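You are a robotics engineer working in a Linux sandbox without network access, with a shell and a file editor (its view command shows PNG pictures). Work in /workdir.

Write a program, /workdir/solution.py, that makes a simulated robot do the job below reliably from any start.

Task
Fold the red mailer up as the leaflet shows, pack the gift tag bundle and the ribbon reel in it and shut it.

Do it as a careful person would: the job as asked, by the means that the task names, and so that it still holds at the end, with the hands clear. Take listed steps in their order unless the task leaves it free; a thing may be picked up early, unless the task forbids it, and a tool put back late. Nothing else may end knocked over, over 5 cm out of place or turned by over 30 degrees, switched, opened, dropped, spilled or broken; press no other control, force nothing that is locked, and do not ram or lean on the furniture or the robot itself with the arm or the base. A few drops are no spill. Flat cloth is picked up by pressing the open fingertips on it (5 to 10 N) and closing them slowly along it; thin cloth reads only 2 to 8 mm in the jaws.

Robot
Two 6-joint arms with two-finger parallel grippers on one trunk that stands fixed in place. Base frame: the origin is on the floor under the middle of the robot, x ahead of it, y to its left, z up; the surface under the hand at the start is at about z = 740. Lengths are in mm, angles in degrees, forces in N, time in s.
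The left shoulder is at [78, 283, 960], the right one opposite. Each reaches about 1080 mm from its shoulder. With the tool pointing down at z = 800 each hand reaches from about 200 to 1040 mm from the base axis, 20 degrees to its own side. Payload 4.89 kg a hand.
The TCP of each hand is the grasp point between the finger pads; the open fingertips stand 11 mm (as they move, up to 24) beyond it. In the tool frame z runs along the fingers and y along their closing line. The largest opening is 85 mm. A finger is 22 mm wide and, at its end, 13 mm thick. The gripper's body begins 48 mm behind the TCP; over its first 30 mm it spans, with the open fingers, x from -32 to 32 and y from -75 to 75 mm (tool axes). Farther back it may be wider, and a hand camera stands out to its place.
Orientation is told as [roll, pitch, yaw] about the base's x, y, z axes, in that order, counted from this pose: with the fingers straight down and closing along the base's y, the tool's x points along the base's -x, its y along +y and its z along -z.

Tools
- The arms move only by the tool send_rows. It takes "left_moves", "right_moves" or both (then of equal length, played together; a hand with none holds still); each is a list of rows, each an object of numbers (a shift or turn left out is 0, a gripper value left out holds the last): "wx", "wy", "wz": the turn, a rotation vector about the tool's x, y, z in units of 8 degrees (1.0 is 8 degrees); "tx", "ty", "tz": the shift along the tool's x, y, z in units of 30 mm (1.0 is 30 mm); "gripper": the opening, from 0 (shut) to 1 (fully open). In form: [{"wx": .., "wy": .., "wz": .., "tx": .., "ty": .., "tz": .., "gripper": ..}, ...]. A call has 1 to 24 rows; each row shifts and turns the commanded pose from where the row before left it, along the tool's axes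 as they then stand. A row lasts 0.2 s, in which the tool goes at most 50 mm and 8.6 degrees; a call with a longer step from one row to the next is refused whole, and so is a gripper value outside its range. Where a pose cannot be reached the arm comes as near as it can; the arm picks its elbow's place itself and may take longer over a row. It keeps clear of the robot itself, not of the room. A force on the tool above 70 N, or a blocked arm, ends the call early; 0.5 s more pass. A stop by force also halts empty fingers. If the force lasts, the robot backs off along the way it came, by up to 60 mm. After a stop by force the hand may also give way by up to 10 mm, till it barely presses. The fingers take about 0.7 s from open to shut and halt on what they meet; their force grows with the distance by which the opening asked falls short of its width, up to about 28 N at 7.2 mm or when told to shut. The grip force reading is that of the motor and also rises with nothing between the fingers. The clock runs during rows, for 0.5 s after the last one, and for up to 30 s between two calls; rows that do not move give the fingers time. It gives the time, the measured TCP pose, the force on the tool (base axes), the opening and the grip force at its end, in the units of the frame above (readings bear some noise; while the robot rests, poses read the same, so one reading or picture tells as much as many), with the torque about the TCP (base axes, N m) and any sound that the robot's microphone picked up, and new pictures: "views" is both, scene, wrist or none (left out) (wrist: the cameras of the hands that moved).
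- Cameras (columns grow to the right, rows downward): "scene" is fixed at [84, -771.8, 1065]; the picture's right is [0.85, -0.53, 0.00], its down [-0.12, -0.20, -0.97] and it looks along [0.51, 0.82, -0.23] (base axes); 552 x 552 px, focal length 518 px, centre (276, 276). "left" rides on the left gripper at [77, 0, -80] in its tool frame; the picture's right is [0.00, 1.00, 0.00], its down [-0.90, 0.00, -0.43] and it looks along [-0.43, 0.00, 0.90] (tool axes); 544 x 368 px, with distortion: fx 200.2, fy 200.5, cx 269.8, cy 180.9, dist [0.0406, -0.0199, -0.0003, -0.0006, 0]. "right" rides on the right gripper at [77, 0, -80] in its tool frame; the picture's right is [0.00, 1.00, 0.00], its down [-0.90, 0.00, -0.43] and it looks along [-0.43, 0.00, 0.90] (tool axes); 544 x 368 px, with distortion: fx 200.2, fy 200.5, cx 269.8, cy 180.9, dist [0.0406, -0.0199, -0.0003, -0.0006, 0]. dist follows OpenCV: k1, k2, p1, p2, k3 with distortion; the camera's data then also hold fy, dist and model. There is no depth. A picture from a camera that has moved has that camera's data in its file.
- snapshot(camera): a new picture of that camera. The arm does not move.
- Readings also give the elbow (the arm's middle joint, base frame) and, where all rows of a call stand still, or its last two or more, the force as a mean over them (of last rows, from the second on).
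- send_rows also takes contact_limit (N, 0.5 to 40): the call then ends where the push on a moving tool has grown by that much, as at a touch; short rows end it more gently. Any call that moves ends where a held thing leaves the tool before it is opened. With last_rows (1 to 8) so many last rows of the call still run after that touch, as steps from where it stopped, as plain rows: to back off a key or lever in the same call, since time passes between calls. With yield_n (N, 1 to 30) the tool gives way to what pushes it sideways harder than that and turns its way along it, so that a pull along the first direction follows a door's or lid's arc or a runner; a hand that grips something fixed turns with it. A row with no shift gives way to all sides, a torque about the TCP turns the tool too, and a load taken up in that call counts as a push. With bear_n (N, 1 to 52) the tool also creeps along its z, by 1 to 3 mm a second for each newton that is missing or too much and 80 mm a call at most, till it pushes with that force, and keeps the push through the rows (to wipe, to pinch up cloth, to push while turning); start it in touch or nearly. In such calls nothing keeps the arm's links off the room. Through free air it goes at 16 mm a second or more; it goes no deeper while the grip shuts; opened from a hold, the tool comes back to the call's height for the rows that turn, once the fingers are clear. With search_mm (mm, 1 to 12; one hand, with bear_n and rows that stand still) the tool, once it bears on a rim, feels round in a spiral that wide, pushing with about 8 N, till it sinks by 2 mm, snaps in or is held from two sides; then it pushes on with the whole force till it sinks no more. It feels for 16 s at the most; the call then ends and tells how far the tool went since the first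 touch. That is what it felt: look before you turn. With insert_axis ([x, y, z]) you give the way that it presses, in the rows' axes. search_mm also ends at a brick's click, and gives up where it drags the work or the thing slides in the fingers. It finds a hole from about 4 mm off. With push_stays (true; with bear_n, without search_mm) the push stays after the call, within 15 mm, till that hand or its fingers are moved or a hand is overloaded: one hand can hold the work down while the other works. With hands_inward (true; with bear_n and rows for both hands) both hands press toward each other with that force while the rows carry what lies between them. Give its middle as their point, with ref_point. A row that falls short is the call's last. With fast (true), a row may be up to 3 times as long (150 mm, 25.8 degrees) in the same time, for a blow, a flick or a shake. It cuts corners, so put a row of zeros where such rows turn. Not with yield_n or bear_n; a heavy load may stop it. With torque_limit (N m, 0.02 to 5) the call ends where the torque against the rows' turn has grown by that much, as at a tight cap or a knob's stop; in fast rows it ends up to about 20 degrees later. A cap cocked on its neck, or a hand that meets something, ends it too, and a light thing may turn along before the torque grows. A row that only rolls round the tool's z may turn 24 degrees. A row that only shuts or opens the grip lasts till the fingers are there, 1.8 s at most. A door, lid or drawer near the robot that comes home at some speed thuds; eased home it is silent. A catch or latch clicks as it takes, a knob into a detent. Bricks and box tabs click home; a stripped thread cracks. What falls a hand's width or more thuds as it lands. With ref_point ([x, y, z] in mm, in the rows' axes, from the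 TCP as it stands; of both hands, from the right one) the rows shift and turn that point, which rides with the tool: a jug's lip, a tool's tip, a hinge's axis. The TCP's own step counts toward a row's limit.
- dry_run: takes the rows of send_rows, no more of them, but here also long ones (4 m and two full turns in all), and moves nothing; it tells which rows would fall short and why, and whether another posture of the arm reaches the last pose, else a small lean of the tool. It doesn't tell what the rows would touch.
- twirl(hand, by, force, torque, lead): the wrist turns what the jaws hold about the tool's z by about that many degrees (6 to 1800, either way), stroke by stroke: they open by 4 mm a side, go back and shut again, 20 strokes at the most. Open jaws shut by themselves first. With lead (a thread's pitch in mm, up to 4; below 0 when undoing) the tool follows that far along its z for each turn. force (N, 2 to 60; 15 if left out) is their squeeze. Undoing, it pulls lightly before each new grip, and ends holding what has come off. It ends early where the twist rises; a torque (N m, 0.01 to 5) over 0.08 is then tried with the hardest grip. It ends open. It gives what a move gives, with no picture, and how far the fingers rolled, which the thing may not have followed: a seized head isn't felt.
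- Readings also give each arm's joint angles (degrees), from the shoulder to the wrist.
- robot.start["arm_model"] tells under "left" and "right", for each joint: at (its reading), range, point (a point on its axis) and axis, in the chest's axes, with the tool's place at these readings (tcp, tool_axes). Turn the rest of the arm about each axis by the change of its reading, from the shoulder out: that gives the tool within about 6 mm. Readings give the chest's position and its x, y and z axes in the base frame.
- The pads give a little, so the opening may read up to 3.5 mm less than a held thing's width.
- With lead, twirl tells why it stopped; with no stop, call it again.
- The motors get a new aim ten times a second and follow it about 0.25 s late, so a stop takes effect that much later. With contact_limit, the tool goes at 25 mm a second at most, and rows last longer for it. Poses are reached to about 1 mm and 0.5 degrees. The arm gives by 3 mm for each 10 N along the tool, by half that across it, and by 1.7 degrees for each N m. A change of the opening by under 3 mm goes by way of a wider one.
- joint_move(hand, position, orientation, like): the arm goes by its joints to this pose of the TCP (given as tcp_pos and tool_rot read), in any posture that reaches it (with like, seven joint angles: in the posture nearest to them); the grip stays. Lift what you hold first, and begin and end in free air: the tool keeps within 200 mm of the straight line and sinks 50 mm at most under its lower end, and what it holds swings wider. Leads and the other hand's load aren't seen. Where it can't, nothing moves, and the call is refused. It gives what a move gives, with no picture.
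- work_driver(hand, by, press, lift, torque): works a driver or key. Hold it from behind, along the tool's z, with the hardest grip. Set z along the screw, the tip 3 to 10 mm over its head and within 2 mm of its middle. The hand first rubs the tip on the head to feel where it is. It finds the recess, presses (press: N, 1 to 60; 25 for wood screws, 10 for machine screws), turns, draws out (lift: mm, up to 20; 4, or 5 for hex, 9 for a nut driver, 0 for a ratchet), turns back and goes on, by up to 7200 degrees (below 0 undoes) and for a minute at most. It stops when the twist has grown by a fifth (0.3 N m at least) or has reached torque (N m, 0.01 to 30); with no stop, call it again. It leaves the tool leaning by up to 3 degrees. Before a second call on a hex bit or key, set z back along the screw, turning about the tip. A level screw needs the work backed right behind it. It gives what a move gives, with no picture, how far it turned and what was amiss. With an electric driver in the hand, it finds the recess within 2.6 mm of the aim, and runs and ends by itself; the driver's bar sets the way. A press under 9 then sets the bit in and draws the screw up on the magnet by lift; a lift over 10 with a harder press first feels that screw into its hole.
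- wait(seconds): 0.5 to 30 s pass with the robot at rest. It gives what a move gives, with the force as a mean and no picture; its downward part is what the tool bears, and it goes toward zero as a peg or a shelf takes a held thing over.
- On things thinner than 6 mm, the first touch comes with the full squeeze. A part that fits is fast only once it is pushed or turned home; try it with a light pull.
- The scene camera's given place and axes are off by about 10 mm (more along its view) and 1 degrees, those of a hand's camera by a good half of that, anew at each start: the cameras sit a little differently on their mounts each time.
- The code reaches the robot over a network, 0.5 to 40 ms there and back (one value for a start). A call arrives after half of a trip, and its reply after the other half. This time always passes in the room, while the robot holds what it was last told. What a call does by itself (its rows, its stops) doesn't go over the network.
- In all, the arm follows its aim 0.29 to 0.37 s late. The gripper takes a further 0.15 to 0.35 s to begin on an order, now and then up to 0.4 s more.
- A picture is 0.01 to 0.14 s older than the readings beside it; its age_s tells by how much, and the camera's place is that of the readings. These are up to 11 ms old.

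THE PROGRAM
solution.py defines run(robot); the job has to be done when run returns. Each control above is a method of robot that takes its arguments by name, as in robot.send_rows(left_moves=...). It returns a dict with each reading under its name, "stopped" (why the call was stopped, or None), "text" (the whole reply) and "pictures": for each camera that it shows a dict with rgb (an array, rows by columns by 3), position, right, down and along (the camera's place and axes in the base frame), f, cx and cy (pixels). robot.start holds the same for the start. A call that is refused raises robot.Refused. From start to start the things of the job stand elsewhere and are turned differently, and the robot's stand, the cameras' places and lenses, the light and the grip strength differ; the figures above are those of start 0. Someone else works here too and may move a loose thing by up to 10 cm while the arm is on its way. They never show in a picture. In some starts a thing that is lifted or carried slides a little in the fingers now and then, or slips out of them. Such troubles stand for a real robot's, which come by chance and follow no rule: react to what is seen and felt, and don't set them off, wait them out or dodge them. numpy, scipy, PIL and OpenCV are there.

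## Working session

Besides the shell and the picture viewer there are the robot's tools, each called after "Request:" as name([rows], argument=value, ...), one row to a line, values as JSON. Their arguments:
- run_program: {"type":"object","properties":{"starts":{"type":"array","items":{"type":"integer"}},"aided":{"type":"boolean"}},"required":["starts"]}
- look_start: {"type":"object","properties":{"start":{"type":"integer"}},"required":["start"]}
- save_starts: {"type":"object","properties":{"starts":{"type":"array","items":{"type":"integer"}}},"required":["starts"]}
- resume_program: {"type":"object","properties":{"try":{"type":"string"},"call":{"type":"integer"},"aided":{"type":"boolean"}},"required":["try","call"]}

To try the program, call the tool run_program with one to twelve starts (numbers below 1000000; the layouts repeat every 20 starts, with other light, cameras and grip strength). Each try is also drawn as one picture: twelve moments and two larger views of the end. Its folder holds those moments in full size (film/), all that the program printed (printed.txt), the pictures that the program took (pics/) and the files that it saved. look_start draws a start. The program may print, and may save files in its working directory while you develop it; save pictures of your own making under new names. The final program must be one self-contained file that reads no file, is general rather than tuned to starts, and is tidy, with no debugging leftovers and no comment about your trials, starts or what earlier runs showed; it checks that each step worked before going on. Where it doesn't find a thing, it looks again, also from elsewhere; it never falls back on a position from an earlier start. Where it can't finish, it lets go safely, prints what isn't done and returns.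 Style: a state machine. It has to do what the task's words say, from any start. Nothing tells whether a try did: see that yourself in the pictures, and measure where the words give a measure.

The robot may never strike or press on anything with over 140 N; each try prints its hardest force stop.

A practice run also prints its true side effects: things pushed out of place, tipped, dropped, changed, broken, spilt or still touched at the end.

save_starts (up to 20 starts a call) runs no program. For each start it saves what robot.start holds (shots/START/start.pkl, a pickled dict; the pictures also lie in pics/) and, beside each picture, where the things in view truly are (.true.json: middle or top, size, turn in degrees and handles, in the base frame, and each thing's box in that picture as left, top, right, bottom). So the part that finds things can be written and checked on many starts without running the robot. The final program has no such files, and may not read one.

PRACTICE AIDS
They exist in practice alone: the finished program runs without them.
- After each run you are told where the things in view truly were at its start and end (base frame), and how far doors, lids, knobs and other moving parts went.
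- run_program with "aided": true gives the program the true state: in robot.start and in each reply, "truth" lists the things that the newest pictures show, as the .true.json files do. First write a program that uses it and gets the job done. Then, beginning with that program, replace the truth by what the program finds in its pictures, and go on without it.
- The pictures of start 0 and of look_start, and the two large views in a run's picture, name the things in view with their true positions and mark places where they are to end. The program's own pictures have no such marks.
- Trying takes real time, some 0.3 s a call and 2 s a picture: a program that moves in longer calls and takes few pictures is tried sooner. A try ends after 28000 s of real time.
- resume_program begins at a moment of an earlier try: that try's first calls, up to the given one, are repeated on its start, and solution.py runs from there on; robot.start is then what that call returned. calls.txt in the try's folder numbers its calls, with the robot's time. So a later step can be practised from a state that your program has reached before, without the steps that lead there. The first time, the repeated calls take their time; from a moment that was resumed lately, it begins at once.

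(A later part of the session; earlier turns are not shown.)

Request:
run_program(starts=[64,68,80,85,87,91,92,95], aided=true)

```text
start 64: the program ran to its end; ended at 566 s after 266 calls; force stops 0; side effects: none; picture: runs/060_start64/film.png
truly, at the start (base frame, mm): red mailer middle [585.0, 80.0, 741.0], turned -175.0 degrees; gift tag bundle middle [512.0, 331.0, 748.0], turned 113.0 degrees; red mailer inside top [585.0, 76.0, 742.0], turned -175.0 degrees; ribbon reel middle [665.0, -334.0, 749.0], turned -73.0 degrees; red mailer tuck flap middle [606.0, -152.0, 741.0], turned to -0.0 degrees (shut 90.0, open 0.0); red mailer lid middle [599.0, -77.0, 741.0], turned to -0.0 degrees (shut 90.0, open 0.0); red mailer right lid wing middle [506.0, -86.0, 741.0], turned to 0.0 degrees (shut 90.0, open 0.0); red mailer left lid wing middle [692.0, -70.0, 741.0], turned to 0.0 degrees (shut 90.0, open 0.0); red mailer left front ear middle [678.0, 167.0, 741.0], turned to -0.0 degrees (shut 90.0, open 0.0); red mailer back wall middle [592.0, 1.0, 741.0], turned to -0.0 degrees (shut 90.0, open 0.0); red mailer front wall middle [578.0, 159.0, 741.0], turned to 0.0 degrees (shut 90.0, open 0.0); red mailer right back ear middle [491.0, -6.0, 741.0], turned to 0.0 degrees (shut 90.0, open 0.0); red mailer left wall top middle [724.0, 93.0, 741.0], turned to -0.0 degrees (shut 90.0, open 0.0); red mailer left outer wall middle [694.0, 90.0, 741.0], turned to -0.0 degrees (shut 90.0, open 0.0); red mailer left back ear middle [692.0, 12.0, 741.0], turned to 0.0 degrees (shut 90.0, open 0.0); red mailer left inner wall middle [754.0, 96.0, 741.0], turned to -0.0 degrees (shut 90.0, open 0.0)
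truly, at the end (base frame, mm): red mailer middle [537.0, 48.0, 741.0], turned -83.0 degrees; gift tag bundle middle [512.0, 331.0, 748.0], turned 113.0 degrees; red mailer inside top [541.0, 48.0, 742.0], turned -83.0 degrees; ribbon reel middle [562.0, 41.0, 751.0], turned -57.0 degrees; red mailer tuck flap middle [564.0, 51.0, 919.0], turned to 0.2 degrees (shut 90.0, open 0.0); red mailer left lid wing middle [570.0, 146.0, 847.0], turned to 0.6 degrees (shut 90.0, open 0.0); red mailer lid middle [582.0, 53.0, 846.0], turned to 19.6 degrees (shut 90.0, open 0.0); red mailer right lid wing middle [583.0, -38.0, 845.0], turned to 27.2 degrees (shut 90.0, open 0.0); red mailer left wall top middle [527.0, 126.0, 798.0], turned to 87.1 degrees (shut 90.0, open 0.0); red mailer left back ear middle [559.0, 130.0, 770.0], turned to 89.4 degrees (shut 90.0, open 0.0); red mailer right wall top middle [546.0, -30.0, 798.0], turned to 88.0 degrees (shut 90.0, open 0.0); red mailer left inner wall middle [527.0, 123.0, 770.0], turned to 92.1 degrees (shut 90.0, open 0.0); red mailer left outer wall middle [527.0, 128.0, 770.0], turned to 89.5 degrees (shut 90.0, open 0.0); red mailer back wall middle [590.0, 54.0, 769.0], turned to 83.9 degrees (shut 90.0, open 0.0); red mailer left front ear middle [497.0, 122.0, 769.0], turned to 89.4 degrees (shut 90.0, open 0.0); red mailer right back ear middle [578.0, -26.0, 770.0], turned to 89.4 degrees (shut 90.0, open 0.0)
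truly, parts that move: red mailer tuck flap turns from 90 (shut) to 0 (open) degrees: -0 at the start, -0 to 0.3 on the way, 0.2 at the end; red mailer lid turns from 90 (shut) to 0 (open) degrees: -0 at the start, -0.2 to 24.7 on the way, 19.6 at the end; red mailer right lid wing turns from 90 (shut) to 0 (open) degrees: 0 at the start, 0 to 50.3 on the way, 27.2 at the end; red mailer left lid wing turns from 90 (shut) to 0 (open) degrees: 0 at the start, 0 to 0.8 on the way, 0.6 at the end; red mailer left front ear turns from 90 (shut) to 0 (open) degrees: -0 at the start, -14.6 to 160.1 on the way, 89.4 at the end; red mailer back wall turns from 90 (shut) to 0 (open) degrees: -0 at the start, -0.1 to 105.7 on the way, 83.9 at the end; red mailer front wall turns from 90 (shut) to 0 (open) degrees: 0 at the start, 0 to 145.8 on the way, 86.1 at the end; red mailer right back ear turns from 90 (shut) to 0 (open) degrees: 0 at the start, -11.7 to 155.2 on the way, 89.4 at the end
pack reel: the box is not under the fingers
recover: the mailer does not look as it should
recover: the mailer does not look as it should
recover: the mailer does not look as it should
recover: the mailer does not look as it should
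recover: the mailer does not look as it should
Not done: pack reel and the steps after it.

start 68: the program ran to its end; ended at 470 s after 212 calls; force stops 0; side effects: none; picture: runs/060_start68/film.png
truly, at the start (base frame, mm): red mailer middle [459.0, -51.0, 741.0], turned -72.0 degrees; gift tag bundle middle [399.0, 186.0, 748.0], turned -179.0 degrees; red mailer inside top [463.0, -49.0, 742.0], turned -72.0 degrees; ribbon reel middle [448.0, -265.0, 749.0], turned 156.0 degrees; red mailer left lid wing middle [582.0, 87.0, 741.0], turned to 0.0 degrees (shut 90.0, open 0.0); red mailer left back ear middle [503.0, 69.0, 741.0], turned to 0.0 degrees (shut 90.0, open 0.0); red mailer left inner wall middle [408.0, 112.0, 741.0], turned to -0.0 degrees (shut 90.0, open 0.0); red mailer left wall top middle [417.0, 83.0, 741.0], turned to -0.0 degrees (shut 90.0, open 0.0); red mailer left outer wall middle [426.0, 54.0, 741.0], turned to -0.0 degrees (shut 90.0, open 0.0); red mailer lid middle [610.0, -2.0, 741.0], turned to -0.0 degrees (shut 90.0, open 0.0); red mailer tuck flap middle [681.0, 20.0, 741.0], turned to -0.0 degrees (shut 90.0, open 0.0); red mailer back wall middle [535.0, -26.0, 741.0], turned to -0.0 degrees (shut 90.0, open 0.0); red mailer right inner wall middle [511.0, -213.0, 741.0], turned to -0.0 degrees (shut 90.0, open 0.0); red mailer right wall top middle [502.0, -184.0, 741.0], turned to -0.0 degrees (shut 90.0, open 0.0); red mailer left front ear middle [355.0, 22.0, 741.0], turned to -0.0 degrees (shut 90.0, open 0.0); red mailer right outer wall middle [493.0, -155.0, 741.0], turned to -0.0 degrees (shut 90.0, open 0.0)
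truly, at the end (base frame, mm): red mailer middle [419.0, -76.0, 791.0], turned -77.0 degrees; gift tag bundle middle [401.0, 298.0, 748.0], turned 178.0 degrees; red mailer inside top [421.0, -76.0, 787.0], turned -77.0 degrees; ribbon reel middle [432.0, -293.0, 749.0], turned 156.0 degrees; red mailer right front ear middle [459.0, -148.0, 830.0], turned to 88.6 degrees (shut 90.0, open 0.0); red mailer right inner wall middle [496.0, -154.0, 804.0], turned to 85.6 degrees (shut 90.0, open 0.0); red mailer right wall top middle [490.0, -181.0, 801.0], turned to 23.7 degrees (shut 90.0, open 0.0); red mailer front wall middle [434.0, -73.0, 851.0], turned to 80.7 degrees (shut 90.0, open 0.0); red mailer right outer wall middle [463.0, -168.0, 796.0], turned to 50.3 degrees (shut 90.0, open 0.0); red mailer right lid wing middle [557.0, -139.0, 750.0], turned to 24.4 degrees (shut 90.0, open 0.0); red mailer right back ear middle [475.0, -146.0, 763.0], turned to 84.9 degrees (shut 90.0, open 0.0); red mailer left front ear middle [421.0, 10.0, 831.0], turned to 76.7 degrees (shut 90.0, open 0.0); red mailer tuck flap middle [608.0, -32.0, 742.0], turned to 1.1 degrees (shut 90.0, open 0.0); red mailer lid middle [535.0, -49.0, 741.0], turned to 0.3 degrees (shut 90.0, open 0.0); mailer leaflet middle [863.0, -21.0, 873.0], turned -85.0 degrees; red mailer left lid wing middle [514.0, 42.0, 741.0], turned to 0.6 degrees (shut 90.0, open 0.0)
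truly, parts that move: red mailer left lid wing turns from 90 (shut) to 0 (open) degrees: 0 at the start, 0 to 1 on the way, 0.6 at the end; red mailer left back ear turns from 90 (shut) to 0 (open) degrees: 0 at the start, -10.6 to 150.2 on the way, 87.9 at the end; red mailer left inner wall turns from 90 (shut) to 0 (open) degrees: -0 at the start, -0 to 1.9 on the way, 1 at the end; red mailer left wall top turns from 90 (shut) to 0 (open) degrees: -0 at the start, -1 to 1.2 on the way, 0.9 at the end; red mailer left outer wall turns from 90 (shut) to 0 (open) degrees: -0 at the start, -2.9 to 0.8 on the way, -0.2 at the end; red mailer lid turns from 90 (shut) to 0 (open) degrees: -0 at the start, -0.4 to 6.5 on the way, 0.3 at the end; red mailer tuck flap turns from 90 (shut) to 0 (open) degrees: -0 at the start, -0 to 1.1 on the way, 1.1 at the end; red mailer back wall turns from 90 (shut) to 0 (open) degrees: -0 at the start, -0.1 to 102.8 on the way, 76.9 at the end
roll_side right: the inner wall has not come down
recover: the mailer does not look as it should
recover: the mailer does not look as it should
recover: the mailer does not look as it should
recover: the mailer does not look as it should
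recover: the mailer does not look as it should
Not done: roll_side right and the steps after it.

start 80: the program ran to its end; ended at 133 s after 79 calls; force stops 0; side effects: none; picture: runs/060_start80/film.png
truly, at the start (base frame, mm): red mailer middle [680.0, 227.0, 742.0], turned -99.0 degrees; gift tag bundle middle [520.0, 401.0, 748.0], turned 109.0 degrees; red mailer inside top [684.0, 227.0, 743.0], turned -99.0 degrees; ribbon reel middle [642.0, -355.0, 749.0], turned 62.0 degrees; red mailer left front ear middle [618.0, 338.0, 742.0], turned to -0.0 degrees (shut 90.0, open 0.0); red mailer right inner wall middle [654.0, 59.0, 742.0], turned to -0.0 degrees (shut 90.0, open 0.0); red mailer right wall top middle [659.0, 89.0, 742.0], turned to -0.0 degrees (shut 90.0, open 0.0); red mailer front wall middle [602.0, 239.0, 741.0], turned to 0.0 degrees (shut 90.0, open 0.0); red mailer right outer wall middle [663.0, 119.0, 742.0], turned to -0.0 degrees (shut 90.0, open 0.0); red mailer left wall top middle [701.0, 366.0, 742.0], turned to -0.0 degrees (shut 90.0, open 0.0); red mailer left outer wall middle [697.0, 335.0, 742.0], turned to -0.0 degrees (shut 90.0, open 0.0); red mailer left inner wall middle [706.0, 396.0, 742.0], turned to -0.0 degrees (shut 90.0, open 0.0); red mailer right back ear middle [742.0, 116.0, 742.0], turned to -0.0 degrees (shut 90.0, open 0.0); red mailer right front ear middle [588.0, 140.0, 741.0], turned to 0.1 degrees (shut 90.0, open 0.0); red mailer right lid wing middle [823.0, 111.0, 743.0], turned to -0.0 degrees (shut 90.0, open 0.0); red mailer left back ear middle [772.0, 315.0, 743.0], turned to 0.0 degrees (shut 90.0, open 0.0)
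truly, at the end (base frame, mm): red mailer middle [680.0, 227.0, 742.0], turned -99.0 degrees; gift tag bundle middle [501.0, 428.0, 748.0], turned 180.0 degrees; red mailer inside top [684.0, 227.0, 743.0], turned -99.0 degrees; ribbon reel middle [642.0, -355.0, 749.0], turned 62.0 degrees; red mailer left front ear middle [618.0, 338.0, 742.0], turned to -0.0 degrees (shut 90.0, open 0.0); red mailer left inner wall middle [706.0, 396.0, 742.0], turned to -0.0 degrees (shut 90.0, open 0.0); red mailer left wall top middle [701.0, 366.0, 742.0], turned to -0.0 degrees (shut 90.0, open 0.0); red mailer left outer wall middle [697.0, 335.0, 742.0], turned to -0.0 degrees (shut 90.0, open 0.0); red mailer front wall middle [602.0, 239.0, 741.0], turned to 0.0 degrees (shut 90.0, open 0.0); village card middle [660.0, -590.0, 796.0], turned -90.0 degrees; red mailer left back ear middle [772.0, 315.0, 743.0], turned to 0.0 degrees (shut 90.0, open 0.0); frame lid middle [545.0, -590.0, 753.0], turned -90.0 degrees; snow card middle [708.0, -590.0, 796.0], turned -90.0 degrees; mountain card middle [756.0, -590.0, 796.0], turned -90.0 degrees; red mailer right front ear middle [588.0, 140.0, 741.0], turned to 0.1 degrees (shut 90.0, open 0.0); red mailer back wall middle [759.0, 215.0, 742.0], turned to 0.1 degrees (shut 90.0, open 0.0)
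truly, parts that move: red mailer left front ear turns from 90 (shut) to 0 (open) degrees: -0 at the start, -0 to -0 on the way, -0 at the end; red mailer right inner wall turns from 90 (shut) to 0 (open) degrees: -0 at the start, -0 to -0 on the way, -0 at the end; red mailer right wall top turns from 90 (shut) to 0 (open) degrees: -0 at the start, -0 to -0 on the way, -0 at the end; red mailer front wall turns from 90 (shut) to 0 (open) degrees: 0 at the start, 0 to 0 on the way, 0 at the end; red mailer right outer wall turns from 90 (shut) to 0 (open) degrees: -0 at the start, -0 to -0 on the way, -0 at the end; red mailer left wall top turns from 90 (shut) to 0 (open) degrees: -0 at the start, -0 to -0 on the way, -0 at the end; red mailer left outer wall turns from 90 (shut) to 0 (open) degrees: -0 at the start, -0 to -0 on the way, -0 at the end; red mailer left inner wall turns from 90 (shut) to 0 (open) degrees: -0 at the start, -0 to -0 on the way, -0 at the end
Not done: clear_away bundle and the steps after it.

start 85: the program ran to its end; ended at 1920 s after 583 calls; force stops 0; side effects: none; picture: runs/060_start85/film.png
truly, at the start (base frame, mm): red mailer middle [515.0, -97.0, 741.0], turned -88.0 degrees; gift tag bundle middle [454.0, 215.0, 748.0], turned -24.0 degrees; red mailer inside top [519.0, -96.0, 742.0], turned -88.0 degrees; ribbon reel middle [391.0, -355.0, 749.0], turned 78.0 degrees; red mailer left inner wall middle [508.0, 74.0, 741.0], turned to 0.3 degrees (shut 90.0, open 0.0); red mailer left wall top middle [509.0, 44.0, 741.0], turned to 0.2 degrees (shut 90.0, open 0.0); red mailer left outer wall middle [510.0, 13.0, 742.0], turned to -0.7 degrees (shut 90.0, open 0.0); red mailer left back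 ear middle [588.0, 7.0, 742.0], turned to -0.0 degrees (shut 90.0, open 0.0); red mailer left lid wing middle [670.0, 4.0, 742.0], turned to -0.0 degrees (shut 90.0, open 0.0); red mailer left front ear middle [433.0, 1.0, 742.0], turned to -0.0 degrees (shut 90.0, open 0.0); red mailer right inner wall middle [522.0, -267.0, 741.0], turned to 0.0 degrees (shut 90.0, open 0.0); red mailer right back ear middle [597.0, -194.0, 741.0], turned to 0.4 degrees (shut 90.0, open 0.0); red mailer right wall top middle [521.0, -237.0, 741.0], turned to 0.0 degrees (shut 90.0, open 0.0); red mailer right lid wing middle [678.0, -184.0, 741.0], turned to -0.0 degrees (shut 90.0, open 0.0); red mailer back wall middle [594.0, -93.0, 741.0], turned to -0.0 degrees (shut 90.0, open 0.0); red mailer right outer wall middle [519.0, -206.0, 741.0], turned to 0.3 degrees (shut 90.0, open 0.0)
truly, at the end (base frame, mm): red mailer middle [546.0, -130.0, 741.0], turned -75.0 degrees; gift tag bundle middle [454.0, 215.0, 748.0], turned -24.0 degrees; red mailer inside top [550.0, -129.0, 742.0], turned -75.0 degrees; ribbon reel middle [439.0, -400.0, 749.0], turned -156.0 degrees; red mailer right front ear middle [520.0, -242.0, 768.0], turned to -7.5 degrees (shut 90.0, open 0.0); red mailer left lid wing middle [674.0, 3.0, 742.0], turned to -0.1 degrees (shut 90.0, open 0.0); red mailer front wall middle [495.0, -144.0, 769.0], turned to 86.9 degrees (shut 90.0, open 0.0); red mailer right wall top middle [583.0, -265.0, 741.0], turned to -0.0 degrees (shut 90.0, open 0.0); red mailer right outer wall middle [575.0, -236.0, 741.0], turned to 0.0 degrees (shut 90.0, open 0.0); red mailer left back ear middle [594.0, -12.0, 741.0], turned to 0.1 degrees (shut 90.0, open 0.0); red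 mailer right inner wall middle [592.0, -294.0, 741.0], turned to -0.0 degrees (shut 90.0, open 0.0); red mailer lid middle [698.0, -88.0, 742.0], turned to 1.3 degrees (shut 90.0, open 0.0); red mailer back wall middle [623.0, -109.0, 741.0], turned to 0.1 degrees (shut 90.0, open 0.0); red mailer right back ear middle [648.0, -206.0, 741.0], turned to 0.0 degrees (shut 90.0, open 0.0); red mailer left outer wall middle [517.0, -25.0, 741.0], turned to 0.1 degrees (shut 90.0, open 0.0); mailer leaflet middle [851.0, -102.0, 873.0], turned -75.0 degrees
truly, parts that move: red mailer left inner wall turns from 90 (shut) to 0 (open) degrees: 0.3 at the start, -0 to 0.3 on the way, -0 at the end; red mailer left wall top turns from 90 (shut) to 0 (open) degrees: 0.2 at the start, -0.1 to 0.2 on the way, -0 at the end; red mailer left outer wall turns from 90 (shut) to 0 (open) degrees: -0.7 at the start, -0.7 to 0.2 on the way, 0.1 at the end; red mailer left back ear turns from 90 (shut) to 0 (open) degrees: -0 at the start, -0 to 0.1 on the way, 0.1 at the end; red mailer left lid wing turns from 90 (shut) to 0 (open) degrees: -0 at the start, -0.1 to -0 on the way, -0.1 at the end; red mailer left front ear turns from 90 (shut) to 0 (open) degrees: -0 at the start, -19.8 to -0 on the way, -7.5 at the end; red mailer right inner wall turns from 90 (shut) to 0 (open) degrees: 0 at the start, -0.1 to 0.1 on the way, -0 at the end; red mailer right back ear turns from 90 (shut) to 0 (open) degrees: 0.4 at the start, 0 to 0.5 on the way, 0 at the end
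free_mailer: the mailer has been moved
Not done: free_mailer and the steps after it.

start 87: the program ran to its end; ended at 662 s after 309 calls; force stops 0; side effects: none; picture: runs/060_start87/film.png
truly, at the start (base frame, mm): red mailer middle [718.0, 35.0, 741.0], turned -174.0 degrees; gift tag bundle middle [708.0, 229.0, 748.0], turned -11.0 degrees; red mailer inside top [718.0, 31.0, 742.0], turned -174.0 degrees; ribbon reel middle [673.0, -324.0, 749.0], turned -169.0 degrees; red mailer tuck flap middle [744.0, -197.0, 741.0], turned to -0.0 degrees (shut 90.0, open 0.0); red mailer right lid wing middle [643.0, -133.0, 741.0], turned to 0.0 degrees (shut 90.0, open 0.0); red mailer front wall middle [709.0, 114.0, 741.0], turned to 0.0 degrees (shut 90.0, open 0.0); red mailer lid middle [735.0, -122.0, 741.0], turned to -0.0 degrees (shut 90.0, open 0.0); red mailer right front ear middle [609.0, 101.0, 741.0], turned to -0.0 degrees (shut 90.0, open 0.0); red mailer left front ear middle [809.0, 124.0, 741.0], turned to -0.0 degrees (shut 90.0, open 0.0); red mailer right back ear middle [627.0, -54.0, 741.0], turned to 0.0 degrees (shut 90.0, open 0.0); red mailer left lid wing middle [829.0, -113.0, 741.0], turned to 0.0 degrees (shut 90.0, open 0.0); red mailer back wall middle [727.0, -44.0, 741.0], turned to -0.0 degrees (shut 90.0, open 0.0); red mailer right outer wall middle [609.0, 23.0, 741.0], turned to -0.0 degrees (shut 90.0, open 0.0); red mailer left outer wall middle [827.0, 47.0, 741.0], turned to -0.0 degrees (shut 90.0, open 0.0); red mailer right wall top middle [578.0, 19.0, 741.0], turned to -0.0 degrees (shut 90.0, open 0.0)
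truly, at the end (base frame, mm): red mailer middle [598.0, -1.0, 741.0], turned -90.0 degrees; gift tag bundle middle [804.0, 252.0, 748.0], turned -1.0 degrees; red mailer inside top [602.0, -1.0, 742.0], turned -90.0 degrees; ribbon reel middle [619.0, -12.0, 751.0], turned -172.0 degrees; red mailer tuck flap middle [644.0, -1.0, 922.0], turned to 0.2 degrees (shut 90.0, open 0.0); red mailer left lid wing middle [650.0, 93.0, 848.0], turned to 0.3 degrees (shut 90.0, open 0.0); red mailer right lid wing middle [641.0, -92.0, 847.0], turned to 28.7 degrees (shut 90.0, open 0.0); red mailer lid middle [651.0, -1.0, 847.0], turned to 12.0 degrees (shut 90.0, open 0.0); red mailer right wall top middle [598.0, -80.0, 798.0], turned to 87.8 degrees (shut 90.0, open 0.0); red mailer left wall top middle [597.0, 78.0, 798.0], turned to 88.6 degrees (shut 90.0, open 0.0); red mailer left back ear middle [630.0, 78.0, 770.0], turned to 89.4 degrees (shut 90.0, open 0.0); red mailer right back ear middle [630.0, -80.0, 770.0], turned to 89.4 degrees (shut 90.0, open 0.0); red mailer right outer wall middle [598.0, -82.0, 770.0], turned to 89.5 degrees (shut 90.0, open 0.0); red mailer left outer wall middle [597.0, 80.0, 770.0], turned to 89.5 degrees (shut 90.0, open 0.0); red mailer right inner wall middle [598.0, -77.0, 770.0], turned to 91.4 degrees (shut 90.0, open 0.0); red mailer left inner wall middle [597.0, 75.0, 770.0], turned to 90.7 degrees (shut 90.0, open 0.0)
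truly, parts that move: red mailer tuck flap turns from 90 (shut) to 0 (open) degrees: -0 at the start, -0 to 0.3 on the way, 0.2 at the end; red mailer right lid wing turns from 90 (shut) to 0 (open) degrees: 0 at the start, 0 to 50.7 on the way, 28.7 at the end; red mailer front wall turns from 90 (shut) to 0 (open) degrees: 0 at the start, 0 to 145.2 on the way, 86.1 at the end; red mailer lid turns from 90 (shut) to 0 (open) degrees: -0 at the start, -0 to 30 on the way, 12 at the end; red mailer right front ear turns from 90 (shut) to 0 (open) degrees: -0 at the start, -14.8 to 157.2 on the way, 89.4 at the end; red mailer left front ear turns from 90 (shut) to 0 (open) degrees: -0 at the start, -14.8 to 157.6 on the way, 89.4 at the end; red mailer right back ear turns from 90 (shut) to 0 (open) degrees: 0 at the start, -15.8 to 154.1 on the way, 89.4 at the end; red mailer left lid wing turns from 90 (shut) to 0 (open) degrees: 0 at the start, 0 to 0.4 on the way, 0.3 at the end
pack reel: the box is not under the fingers
pack reel: the mailer does not look as it should
recover: the mailer does not look as it should
recover: the mailer does not look as it should
recover: the mailer does not look as it should
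recover: the mailer does not look as it should
recover: the mailer does not look as it should
Not done: pack reel and the steps after it.

start 91: the program ran to its end; ended at 610 s after 282 calls; force stops 0; side effects: none; picture: runs/060_start91/film.png
truly, at the start (base frame, mm): red mailer middle [485.0, -163.0, 741.0], turned -96.0 degrees; gift tag bundle middle [565.0, 97.0, 748.0], turned -63.0 degrees; red mailer inside top [489.0, -164.0, 742.0], turned -96.0 degrees; ribbon reel middle [396.0, -442.0, 749.0], turned 45.0 degrees; snow card middle [558.0, -740.0, 796.0], turned -90.0 degrees; mountain card middle [606.0, -740.0, 796.0], turned -90.0 degrees; village card middle [510.0, -740.0, 796.0], turned -90.0 degrees; backing card middle [654.0, -740.0, 796.0], turned -90.0 degrees; card holder middle [582.0, -740.0, 754.0], turned -90.0 degrees; red mailer left inner wall middle [502.0, 6.0, 741.0], turned to -0.0 degrees (shut 90.0, open 0.0); red mailer left lid wing middle [652.0, -86.0, 741.0], turned to 0.0 degrees (shut 90.0, open 0.0); red mailer left back ear middle [572.0, -71.0, 741.0], turned to 0.0 degrees (shut 90.0, open 0.0); red mailer left wall top middle [499.0, -24.0, 741.0], turned to -0.0 degrees (shut 90.0, open 0.0); red mailer left outer wall middle [496.0, -54.0, 741.0], turned to -0.0 degrees (shut 90.0, open 0.0); mailer leaflet middle [878.0, -104.0, 873.0], turned -91.0 degrees; frame lid middle [395.0, -740.0, 753.0], turned -90.0 degrees
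truly, at the end (base frame, mm): red mailer middle [434.0, 36.0, 741.0], turned -81.0 degrees; gift tag bundle middle [647.0, 232.0, 748.0], turned 1.0 degrees; red mailer inside top [438.0, 37.0, 742.0], turned -81.0 degrees; ribbon reel middle [459.0, 29.0, 751.0], turned -168.0 degrees; red mailer tuck flap middle [465.0, 41.0, 920.0], turned to 0.2 degrees (shut 90.0, open 0.0); red mailer left lid wing middle [464.0, 136.0, 848.0], turned to 0.3 degrees (shut 90.0, open 0.0); red mailer right lid wing middle [485.0, -48.0, 846.0], turned to 29.0 degrees (shut 90.0, open 0.0); red mailer lid middle [480.0, 44.0, 847.0], turned to 17.9 degrees (shut 90.0, open 0.0); red mailer left wall top middle [421.0, 114.0, 798.0], turned to 87.6 degrees (shut 90.0, open 0.0); red mailer left back ear middle [452.0, 119.0, 770.0], turned to 89.4 degrees (shut 90.0, open 0.0); red mailer right wall top middle [447.0, -42.0, 798.0], turned to 87.3 degrees (shut 90.0, open 0.0); red mailer back wall middle [487.0, 45.0, 769.0], turned to 83.8 degrees (shut 90.0, open 0.0); mailer leaflet middle [878.0, -104.0, 873.0], turned -91.0 degrees; red mailer right back ear middle [478.0, -36.0, 770.0], turned to 89.4 degrees (shut 90.0, open 0.0); red mailer left inner wall middle [421.0, 111.0, 770.0], turned to 91.6 degrees (shut 90.0, open 0.0); red mailer left outer wall middle [420.0, 116.0, 770.0], turned to 89.5 degrees (shut 90.0, open 0.0)
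truly, parts that move: red mailer left inner wall turns from 90 (shut) to 0 (open) degrees: -0 at the start, -0 to 155.9 on the way, 91.6 at the end; red mailer left lid wing turns from 90 (shut) to 0 (open) degrees: 0 at the start, 0 to 0.5 on the way, 0.3 at the end; red mailer left back ear turns from 90 (shut) to 0 (open) degrees: 0 at the start, -13.4 to 151.4 on the way, 89.4 at the end; red mailer left wall top turns from 90 (shut) to 0 (open) degrees: -0 at the start, -1 to 88.9 on the way, 87.6 at the end; red mailer left outer wall turns from 90 (shut) to 0 (open) degrees: -0 at the start, -0.4 to 90.5 on the way, 89.5 at the end; red mailer back wall turns from 90 (shut) to 0 (open) degrees: -0 at the start, -0 to 107.4 on the way, 83.8 at the end; red mailer right outer wall turns from 90 (shut) to 0 (open) degrees: -0 at the start, -0.8 to 90.5 on the way, 89.5 at the end; red mailer front wall turns from 90 (shut) to 0 (open) degrees: 0 at the start, 0 to 143.7 on the way, 86 at the end
pack reel: the box is not under the fingers
recover: the mailer does not look as it should
recover: the mailer does not look as it should
recover: the mailer does not look as it should
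recover: the mailer does not look as it should
recover: the mailer does not look as it should
Not done: pack reel and the steps after it.

start 92: the program ran to its end; ended at 647 s after 297 calls; force stops 1, the hardest at 70 N; side effects: none; picture: runs/060_start92/film.png
truly, at the start (base frame, mm): red mailer middle [420.0, 60.0, 741.0], turned -35.0 degrees; gift tag bundle middle [369.0, 268.0, 748.0], turned 59.0 degrees; red mailer inside top [423.0, 63.0, 742.0], turned -35.0 degrees; ribbon reel middle [432.0, -340.0, 749.0], turned -25.0 degrees; red mailer tuck flap middle [553.0, 252.0, 741.0], turned to -0.0 degrees (shut 90.0, open 0.0); red mailer right front ear middle [459.0, -61.0, 741.0], turned to -0.0 degrees (shut 90.0, open 0.0); red mailer right inner wall middle [561.0, -37.0, 741.0], turned to -0.0 degrees (shut 90.0, open 0.0); red mailer lid middle [510.0, 190.0, 741.0], turned to -0.0 degrees (shut 90.0, open 0.0); red mailer right wall top middle [536.0, -20.0, 741.0], turned to -0.0 degrees (shut 90.0, open 0.0); red mailer right lid wing middle [588.0, 137.0, 741.0], turned to 0.0 degrees (shut 90.0, open 0.0); red mailer right outer wall middle [511.0, -2.0, 741.0], turned to -0.0 degrees (shut 90.0, open 0.0); red mailer left lid wing middle [434.0, 244.0, 741.0], turned to 0.0 degrees (shut 90.0, open 0.0); red mailer front wall middle [375.0, -5.0, 741.0], turned to 0.0 degrees (shut 90.0, open 0.0); red mailer back wall middle [466.0, 125.0, 741.0], turned to -0.0 degrees (shut 90.0, open 0.0); red mailer right back ear middle [547.0, 67.0, 741.0], turned to 0.0 degrees (shut 90.0, open 0.0); red mailer left back ear middle [382.0, 181.0, 741.0], turned to 0.0 degrees (shut 90.0, open 0.0)
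truly, at the end (base frame, mm): red mailer middle [418.0, 42.0, 741.0], turned -72.0 degrees; gift tag bundle middle [385.0, 332.0, 748.0], turned 0.0 degrees; ribbon reel middle [443.0, 42.0, 751.0], turned -1.0 degrees; red mailer right lid wing middle [463.0, -42.0, 831.0], turned to -4.1 degrees (shut 90.0, open 0.0); red mailer left lid wing middle [406.0, 136.0, 833.0], turned to -11.6 degrees (shut 90.0, open 0.0); red mailer lid middle [433.0, 47.0, 829.0], turned to 56.4 degrees (shut 90.0, open 0.0); red mailer tuck flap middle [377.0, 29.0, 875.0], turned to -0.6 degrees (shut 90.0, open 0.0); red mailer right wall top middle [443.0, -33.0, 798.0], turned to 86.3 degrees (shut 90.0, open 0.0); red mailer back wall middle [469.0, 59.0, 770.0], turned to 85.5 degrees (shut 90.0, open 0.0); red mailer left wall top middle [393.0, 117.0, 798.0], turned to 89.0 degrees (shut 90.0, open 0.0); mailer leaflet middle [856.0, -48.0, 873.0], turned -90.0 degrees; red mailer right outer wall middle [443.0, -35.0, 770.0], turned to 89.5 degrees (shut 90.0, open 0.0); red mailer right inner wall middle [442.0, -30.0, 771.0], turned to 93.0 degrees (shut 90.0, open 0.0); red mailer left outer wall middle [393.0, 119.0, 770.0], turned to 89.5 degrees (shut 90.0, open 0.0); red mailer right front ear middle [413.0, -42.0, 769.0], turned to 89.4 degrees (shut 90.0, open 0.0); red mailer front wall middle [368.0, 26.0, 769.0], turned to 86.2 degrees (shut 90.0, open 0.0)
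truly, parts that move: red mailer tuck flap turns from 90 (shut) to 0 (open) degrees: -0 at the start, -0.6 to 0.4 on the way, -0.6 at the end; red mailer right front ear turns from 90 (shut) to 0 (open) degrees: -0 at the start, -17.1 to 162.4 on the way, 89.4 at the end; red mailer right inner wall turns from 90 (shut) to 0 (open) degrees: -0 at the start, -0 to 156 on the way, 93 at the end; red mailer lid turns from 90 (shut) to 0 (open) degrees: -0 at the start, -0.4 to 94.2 on the way, 56.4 at the end; red mailer right wall top turns from 90 (shut) to 0 (open) degrees: -0 at the start, -0 to 88 on the way, 86.3 at the end; red mailer right lid wing turns from 90 (shut) to 0 (open) degrees: 0 at the start, -30.7 to 50.7 on the way, -4.1 at the end; red mailer right outer wall turns from 90 (shut) to 0 (open) degrees: -0 at the start, -0 to 90.4 on the way, 89.5 at the end; red mailer left lid wing turns from 90 (shut) to 0 (open) degrees: 0 at the start, -26.9 to 0.9 on the way, -11.6 at the end
pack reel: the box is not under the fingers
pack reel: the arm was stopped: stopped in row 17 (left hand): the force on the tool passed its limit at 70 N (the readings are from after the stop); 
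recover: the mailer does not look as it should
recover: the mailer does not look as it should
recover: the mailer does not look as it should
recover: the mailer does not look as it should
recover: the mailer does not look as it should
Not done: pack reel and the steps after it.

start 95: the program ran to its end; ended at 662 s after 318 calls; force stops 0; side effects: none; picture: runs/060_start95/film.png
truly, at the start (base frame, mm): red mailer middle [592.0, 114.0, 741.0], turned -73.0 degrees; gift tag bundle middle [399.0, 152.0, 748.0], turned 99.0 degrees; red mailer inside top [595.0, 115.0, 742.0], turned -73.0 degrees; ribbon reel middle [552.0, -259.0, 749.0], turned -157.0 degrees; red mailer right inner wall middle [641.0, -49.0, 741.0], turned to 0.0 degrees (shut 90.0, open 0.0); red mailer right front ear middle [546.0, -4.0, 741.0], turned to -0.0 degrees (shut 90.0, open 0.0); red mailer right wall top middle [632.0, -20.0, 741.0], turned to 0.0 degrees (shut 90.0, open 0.0); red mailer left wall top middle [551.0, 249.0, 741.0], turned to 0.0 degrees (shut 90.0, open 0.0); red mailer left inner wall middle [543.0, 277.0, 741.0], turned to 0.0 degrees (shut 90.0, open 0.0); red mailer left front ear middle [488.0, 188.0, 741.0], turned to 0.0 degrees (shut 90.0, open 0.0); red mailer left outer wall middle [560.0, 219.0, 741.0], turned to -0.0 degrees (shut 90.0, open 0.0); red mailer right outer wall middle [623.0, 9.0, 741.0], turned to 0.0 degrees (shut 90.0, open 0.0); red mailer left back ear middle [637.0, 233.0, 741.0], turned to 0.0 degrees (shut 90.0, open 0.0); red mailer front wall middle [516.0, 91.0, 741.0], turned to -0.0 degrees (shut 90.0, open 0.0); mailer leaflet middle [862.0, -136.0, 873.0], turned -102.0 degrees; red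 mailer right back ear middle [695.0, 40.0, 741.0], turned to 0.0 degrees (shut 90.0, open 0.0)
truly, at the end (base frame, mm): red mailer middle [384.0, 54.0, 741.0], turned -65.0 degrees; gift tag bundle middle [794.0, 314.0, 748.0], turned 179.0 degrees; red mailer inside top [388.0, 55.0, 742.0], turned -65.0 degrees; ribbon reel middle [413.0, 49.0, 751.0], turned -101.0 degrees; red mailer tuck flap middle [414.0, 68.0, 920.0], turned to 0.2 degrees (shut 90.0, open 0.0); red mailer lid middle [427.0, 74.0, 847.0], turned to 17.8 degrees (shut 90.0, open 0.0); red mailer right lid wing middle [458.0, -12.0, 846.0], turned to 26.3 degrees (shut 90.0, open 0.0); red mailer left lid wing middle [387.0, 159.0, 848.0], turned to 0.3 degrees (shut 90.0, open 0.0); mailer leaflet middle [863.0, -136.0, 873.0], turned -102.0 degrees; red mailer back wall middle [433.0, 77.0, 769.0], turned to 83.6 degrees (shut 90.0, open 0.0); red mailer right wall top middle [418.0, -17.0, 798.0], turned to 86.4 degrees (shut 90.0, open 0.0); red mailer right back ear middle [447.0, -4.0, 770.0], turned to 89.4 degrees (shut 90.0, open 0.0); red mailer left wall top middle [351.0, 125.0, 798.0], turned to 86.8 degrees (shut 90.0, open 0.0); red mailer left back ear middle [379.0, 138.0, 770.0], turned to 89.4 degrees (shut 90.0, open 0.0); red mailer right outer wall middle [419.0, -19.0, 770.0], turned to 89.5 degrees (shut 90.0, open 0.0); red mailer right inner wall middle [417.0, -15.0, 771.0], turned to 92.9 degrees (shut 90.0, open 0.0)
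truly, parts that move: red mailer right inner wall turns from 90 (shut) to 0 (open) degrees: 0 at the start, 0 to 155.8 on the way, 92.9 at the end; red mailer right front ear turns from 90 (shut) to 0 (open) degrees: -0 at the start, -13.3 to 158.2 on the way, 89.4 at the end; red mailer right wall top turns from 90 (shut) to 0 (open) degrees: 0 at the start, 0 to 88.4 on the way, 86.4 at the end; red mailer left wall top turns from 90 (shut) to 0 (open) degrees: 0 at the start, -1 to 88.1 on the way, 86.8 at the end; red mailer left inner wall turns from 90 (shut) to 0 (open) degrees: 0 at the start, 0 to 155.9 on the way, 92.5 at the end; red mailer left front ear turns from 90 (shut) to 0 (open) degrees: 0 at the start, -13.3 to 160.7 on the way, 89.4 at the end; red mailer left outer wall turns from 90 (shut) to 0 (open) degrees: -0 at the start, -0.2 to 90.5 on the way, 89.5 at the end; red mailer right outer wall turns from 90 (shut) to 0 (open) degrees: 0 at the start, -0.1 to 90.4 on the way, 89.5 at the end
clear_away bundle: the arm was stopped: stopped in row 16 (left hand): the held thing left the tool; the commanded pose is now the measured one
pack reel: the box is not under the fingers
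recover: the mailer does not look as it should
recover: the mailer does not look as it should
recover: the mailer does not look as it should
recover: the mailer does not look as it should
recover: the mailer does not look as it should
Not done: pack reel and the steps after it.
```

```bash
cd /workdir; ./S 060_start91 | cut -c1-330; n=$(grep -n "not under" runs/060_start91/log.txt | head -1 | cut -d: -f1); sed -n "$((n-12)),$((n+9))p" runs/060_start91/log.txt | cut -c1-190; echo; ./S 060_start68 | cut -c1-250;  n=$(grep -n "not come down" runs/060_start68/log.txt | head -1 | cut -d: -f1); sed -n "$((n-16)),$((n+5))p" runs/060_start68/log.txt | cut -c1-190
```

```text
--- runs/060_start91
survey@0 clear_away bundle@12 fold_front@25 place@49 raise_wing@61 fold_back@76 fold_ears_r@100 fold_ears_l@119 roll_side_r@138 roll_side_l@185 pack reel@224 !! pack reel: the box is not under the fingers recover@249 !! recover: the mailer does not look as it should recover@258 !! recover: the mailer does not look as it should r

#237 553s travel<carry R(3,21,76.7)o51 REEL[444, -5, 819, 169, 0]
#238 559s set_down<put_in R(4,20,8.3)o51 STOP REEL[442, -6, 751, 169, 0]
#239 560s set_down<put_in R(4,19,9.5)o58
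#240 562s set_down<put_in R(5,19,90.9)o58
#241 564s travel<look_in_box R(1,37,244.9)o85
   locate #243 moved 0.7 share 0.98 0.00 err(0.1,-1.4,-0.4) LFE:97/89
   find reel [440.8  -6.6] -90 err [-1.2 -0.6] False
#244 567s travel<stand_aside L(-333,-16,179.7)o85
#245 572s travel<approach R(99,-4,90.7)o55 F(1.0,0.1,4.3) lid=23 RW=28 M[425, -3, 755, -90, 14] REEL[445, -7, 760, 171, 14]
   locate #247 moved 10.5 share 0.91 0.03 err(3.8,4.5,0.4) lid:3/23 LFE:97/89 RW:23/29
#248 574s approach<hold_box R(127,-24,60.3)o55 F(0.4,0.2,1.9) lid=18 M[434, 36, 741, -81, 0] REEL[459, 29, 751, -168, 0]
#249 576s press<hold_box R(127,-25,24.7)o55
!! pack reel: the box is not under the fingers
== recover at call 249
#250 577s ease_off<withdraw R(127,-24,36.3)o55
#251 579s withdraw<recover L(-293,27,245.1)o85
#252 582s withdraw<recover R(152,-28,246.0)o55
#253 585s travel<overview L(-142,80,330.0)o85 R(231,21,330.4)o85
#256 588s travel<overview L(-105,204,330.6)o85 R(232,151,329.4)o85
   locate #258 moved None share 0.60 0.24 err(42.0,-11.2,-8.6) lid:3/18 LFE:97/89 RW:23/29
!! recover: the mailer does not look as it should
== recover at call 258

--- runs/060_start68
survey@0 clear_away reel@12 clear_away bundle@25 fold_front@38 place@62 raise_wing@74 fold_back@89 fold_ears_r@113 fold_ears_l@132 roll_side_r@151 !! roll_side right: the inner wall has not come down recover@178 !! recover: the mailer does not look a

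#163 389s pry<raise_panel R(209,-29,0.3)o0 F(5.2,0.2,2.6)
#164 390s pry<raise_panel R(213,-30,-0.5)o0 F(-1.1,-0.5,2.4)
#165 393s pry<raise_panel R(197,-30,35.6)o0 F(5.6,1.1,2.4) RI=24 RT=15 M[410, 2, 741, -90, 0]
#166 394s pry<raise_panel R(212,-29,15.9)o0 F(-0.5,0.3,1.3) RI=7 RT=-0 M[410, 0, 741, -90, 0]
#167 400s raise_panel<crease_inner R(114,-30,7.2)o0 F(-0.6,0.1,1.4) RI=156 RT=18
#168 402s raise_panel<crease_inner R(114,-30,7.2)o0 F(-0.6,0.4,1.3)
#169 404s crease_inner<roll_side R(181,-30,77.8)o0 RI=87 RT=6
#170 408s travel<lift_outer R(140,-11,28.4)o36
#171 409s grip<shut_on_card R(140,-11,27.1)o2
#172 414s lift_outer<roll_side R(129,-9,50.3)o2 F(3.0,2.6,0.9) RI=80 RO=24
#173 415s grip<let_go R(128,-14,50.3)o30 F(1.1,0.8,0.6)
#174 416s let_go<lift_outer R(113,-14,91.7)o30
#175 419s travel<turn_side_in R(142,-7,34.0)o85 RO=20
#176 422s turn_side_in<roll_side R(48,-1,74.7)o85 RO=89 RBE=89
#177 425s turn_side_in<roll_side R(67,-1,59.1)o36
#178 432s turn_side_in<roll_side R(75,-1,27.6)o24 F(1.5,-0.4,5.3) RI=116 RT=41
!! roll_side right: the inner wall has not come down
== recover at call 178
#179 432s withdraw<recover L(-41,-53,30.6)o16 F(1.8,-0.4,-0.3) STOP:stopped in row 1 (right hand): the held thing left the tool; the commanded pose is now the measured one RI=123 RT=43
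#180 434s withdraw<recover L(-40,-52,30.6)o16 RT=48
#181 436s withdraw<recover L(-68,-56,242.6)o16 back=78 RT=50
#182 439s withdraw<recover R(71,-1,245.1)o10 RI=121 LFE=78 M[409, -4, 946, -90, 10]
```

```bash
cd /workdir; for d in runs/057* runs/058* runs/060*; do echo -n "$(basename $d): "; grep -A1 -E "turn_side_in<roll_side" $d/log.txt | grep -B1 -E "click_tab|!!" | grep turn_side_in | sed -E 's/.*roll_side //' | cut -c1-62 | tr '\n' '|'; echo; done
```

```text
057_start61: R(76,-3,28.0)o12 F(-2.6,-0.7,3.9) RO=90 RT=40 RI=128|L(-77,-5,25.8)o10 F(0.6,-0.3,1.7) LO=90 LT=45 LI=129|
057_start62: R(76,-4,28.5)o12 F(-0.9,-0.0,6.8) RO=90 RT=41 RI=127 RFE=90|L(-77,-6,27.5)o10 F(-0.9,0.1,4.6) LFE=90 LI=129 LT=44|
057_start63: R(75,-1,28.2)o14 F(-4.9,-1.0,2.3) RI=127 RT=38 RO=90 RFE=91 M[|L(-77,-5,28.1)o10 F(1.2,0.5,2.7) LT=41 LI=130 LO=90 LBE=90|
057_start64: R(76,-4,30.4)o12 F(-4.1,-1.5,6.3) RO=90 RT=45 RI=122|L(-64,-4,38.7)o56 F(16.0,-2.3,14.2) LFE=93 LT=-1 LO=80 LBE=88 |
057_start66: R(76,-3,29.4)o11 F(1.2,1.1,5.8) RFE=90 RO=90 RT=41 RI=127|L(-77,-4,27.8)o10|
057_start67: R(77,-3,26.1)o10 F(-0.8,1.2,1.8) RT=45|L(-77,-3,28.6)o9 F(-1.4,1.0,4.9) LFE=90 LT=44 LI=129|
057_start68: R(76,-4,29.2)o12 F(-0.2,-1.0,7.5) RI=122 RT=46 RO=90 RFE=90|
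057_start69: R(76,-3,28.3)o12 F(-1.3,0.2,5.0) RI=127 RT=41 RO=90 RFE=90|L(-78,-3,27.5)o8 F(-2.0,1.2,4.8) LI=128 LT=48|
057_start90: R(76,-2,25.7)o11 F(-2.8,-1.2,3.4) RFE=90 RO=90 RT=49 RI=121|L(-77,-4,26.8)o9 F(-1.2,1.1,-0.5) LT=43 LI=129|
057_start92: R(76,-2,27.4)o11 F(2.9,2.6,2.9) RT=42|L(-67,-3,41.2)o57 F(17.5,-2.9,18.7) LO=77 LT=-0 LI=115 M[380, |L(-78,-5,25.9)o10 F(1.8,-0.9,0.8)|
057_start94: R(76,-4,28.7)o12 F(-0.2,-1.6,5.2) RFE=91 RT=40 RI=127|L(-77,-3,27.6)o9 F(0.2,1.2,3.3) LFE=90 LO=90 LI=128 LT=46|
057_start98: R(76,-4,27.7)o12 F(-1.9,-0.2,4.2) RT=41 RI=127 RO=90 RFE=90|L(-76,-3,26.6)o11 F(-1.9,-0.1,3.4) LI=128 LT=42 LFE=90|
058_start64: R(76,-4,27.6)o12 F(1.0,1.7,3.0) RT=40 RI=128|L(-78,-4,26.9)o7 F(-5.1,2.0,4.5) LFE=90 LT=50 LI=128|
058_start68: R(77,-4,28.0)o10 F(-0.2,-0.0,5.4) RI=128 RT=44 RO=90|L(-78,-4,27.6)o10 F(3.5,-0.8,-0.0) LI=130 LT=43 LO=90 LFE=90|
058_start80: R(76,-3,26.6)o11 F(0.4,0.5,3.1) RI=127 RT=44 RO=90 RFE=90|L(-77,-6,26.8)o10 F(1.0,-0.4,3.4) LFE=90 LT=42 LO=90 LI=130|
058_start85: 
058_start87: R(76,-3,27.2)o12 F(-0.6,0.5,3.4) RFE=90 RO=90 RT=41 RI=128|L(-76,-4,26.9)o11 F(-0.4,-1.3,-0.4)|
058_start91: R(76,-4,29.6)o11 F(0.2,0.1,8.0) RT=43 RI=127|L(-77,-6,26.8)o10 F(-2.1,0.7,5.2) LI=130 LT=42 LFE=90 M[414, -|
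058_start92: R(76,-6,28.5)o12 F(-0.8,-2.4,6.1) RFE=90 RI=127 RT=41 RO=90|L(-77,-2,26.4)o9 F(-1.2,0.7,4.6) LBE=90 LO=90 LT=46 LI=128 LFE|
058_start93: R(76,-4,26.4)o11 RT=44|L(-77,-3,25.5)o9 F(-1.4,1.1,3.7) LFE=90 LO=90 LT=46 LI=128|
058_start95: R(76,-2,26.9)o10 F(-0.8,0.5,3.4) RI=127 RFE=90 RT=44 RO=90|L(-77,-2,27.7)o9 F(-0.5,1.3,3.8) LT=44 LI=128 LFE=90 LO=90|
058_start96: R(77,-3,26.6)o9 F(-0.6,-1.1,3.3) RFE=90 RT=48 RI=126 RO=90 RBE|L(-76,-3,26.5)o11 F(0.6,-0.3,1.6) LI=131 LBE=90 LT=39 LO=90 LF|
058_start97: R(77,-3,28.0)o10 F(0.7,0.5,3.6) RI=127 RT=46 RFE=90|L(-77,-5,27.5)o9|
058_start99: R(76,-5,28.3)o11 F(-1.6,-1.4,4.0) RO=90 RT=42 RI=127|L(-77,-5,26.7)o10 F(1.0,-0.1,1.7)|
060_start64: R(76,-4,29.6)o12 F(-4.7,-2.2,4.8) RBE=89 RO=90 RT=46 RI=121|L(-76,-5,27.9)o11 F(-2.2,0.8,4.9) LFE=90 LT=39 LI=130|
060_start68: R(75,-1,27.6)o24 F(1.5,-0.4,5.3) RI=116 RT=41|
060_start80: 
060_start85: 
060_start87: R(75,-5,27.8)o14 F(-2.7,-1.0,4.5) RFE=91 RO=90 RT=40 RI=124|L(-77,-5,29.4)o9 F(-0.0,0.9,4.2) LFE=90 LO=90 LT=44 LI=129|
060_start91: R(77,-4,26.8)o10 F(-1.3,-0.6,2.4) RO=90 RBE=90 RT=44 RFE=90 RI|L(-77,-5,28.1)o9 F(-1.6,0.1,5.8) LI=128 LT=46 LFE=90 M[422, -4|
060_start92: R(77,-3,26.8)o10 F(-1.3,-0.9,3.1) RFE=90 RI=128 RT=44 RO=90 RB|L(-77,-6,25.8)o9 F(1.0,0.6,3.0) LBE=90 LO=90 LT=47 LI=128 LFE=|
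060_start95: R(76,-4,27.8)o12 F(1.4,1.2,5.1) RI=128 RFE=90 RT=41|L(-77,-2,27.2)o9 F(-1.4,1.1,2.8) LT=43 LI=129 LFE=90 LO=90|
```

```bash
cd /workdir; sed -n '/def push_reel/,/def put_in/p' my/src_057/d_job.py; for s in 058_start91 058_start64 058_start87 058_start92; do echo $s; grep -E -A0 "push_reel|find reel|find bundle" runs/$s/log.txt | tail -n +1 | awk '/push_reel/{f=1} f' | head -9 | cut -c1-170; done
```

```text
    def push_reel(self, hand):
        """Pushes the reel from where it lies in the box into the right rear corner."""
        start = self.mailer.to_local(self.items["reel"].origin)[:2]
        way = (REEL_PLACE - start) / np.linalg.norm(REEL_PLACE - start)
        behind = ITEMS["reel"].width / 2 + 12 * abs(way[0]) + 6 * abs(way[1])
        first, last = np.clip(start - (behind + 5) * way, (-42, -32), (44, 24)), REEL_PLACE - behind * way
        path = [self.at((*point, z), lean=15, toward=-55)
                for point, z in ((first, 30), (first, 7), (last, 7), (last - 7 * way, 7), (last - 7 * way, 90))]
        self.travel({hand: path[0]})
        if self.arms.move({hand: path[1]}, step=5, contact_limit=5):
            raise Trouble("there is no room behind the reel")
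        self.arms.go({hand: path[2:]}, step=12)

    def put_in(self, hand, name):
058_start91
#241 565s travel<push_reel R(-37,16,32.1)o0
#242 567s push_reel<pack R(-40,17,4.7)o0
#243 570s push_reel<pack R(-38,13,87.9)o0 M[422, -35, 741, -89, 0] REEL[440, -39, 751, 172, 0]
--
   find reel [439.9 -39.6] -90 err [-0.1 -0.6] False
#247 576s travel<push_reel R(-39,18,29.4)o0
#248 578s push_reel<pack R(-37,16,7.7)o0
#249 581s push_reel<pack R(-0,17,89.1)o0 REEL[443, -78, 751, 172, 0]
--
058_start64
#227 524s travel<push_reel R(-38,24,32.5)o0
#228 526s push_reel<pack R(-42,25,5.5)o0
#229 529s push_reel<pack R(-40,24,88.4)o0 M[520, -38, 741, -91, 0] REEL[544, -42, 751, -75, 0]
--
   find reel [545.5 -42.4] -90 err [ 1.5 -0.4] False
#233 534s travel<push_reel R(-42,27,29.5)o0
#234 536s push_reel<pack R(-39,27,6.0)o0
#235 539s push_reel<pack R(-19,25,90.1)o0 M[521, -55, 741, -93, 0] REEL[543, -82, 751, -79, 0]
--
058_start87
#242 567s travel<push_reel R(-42,22,31.7)o0
#243 569s push_reel<pack R(-40,19,7.2)o0
#244 572s push_reel<pack R(-33,16,89.8)o0 M[601, -33, 741, -93, 0] REEL[622, -46, 751, -173, 0]
--
   find reel [621.2 -44.8] -90 err [-0.8  1.2] False
#248 578s travel<push_reel R(-30,21,30.2)o0
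#249 580s push_reel<pack R(-34,22,7.5)o0
#250 583s push_reel<pack R(-23,20,89.9)o0 M[601, -51, 741, -95, 0] REEL[620, -74, 751, -174, 0]
--
058_start92
#246 577s travel<push_reel R(-39,22,31.2)o0
#247 578s push_reel<pack R(-40,21,6.3)o0
#248 582s push_reel<pack R(-37,18,89.3)o0 M[431, -36, 741, -93, 0] REEL[452, -43, 751, -29, 0]
--
   find reel [451.3 -43.1] -90 err [-0.7 -0.1] False
#252 588s travel<push_reel R(-37,23,29.9)o0
#253 589s push_reel<pack R(-36,24,7.0)o0
#254 592s push_reel<pack R(-2,22,90.3)o0 REEL[450, -80, 751, -29, 0]
--
```

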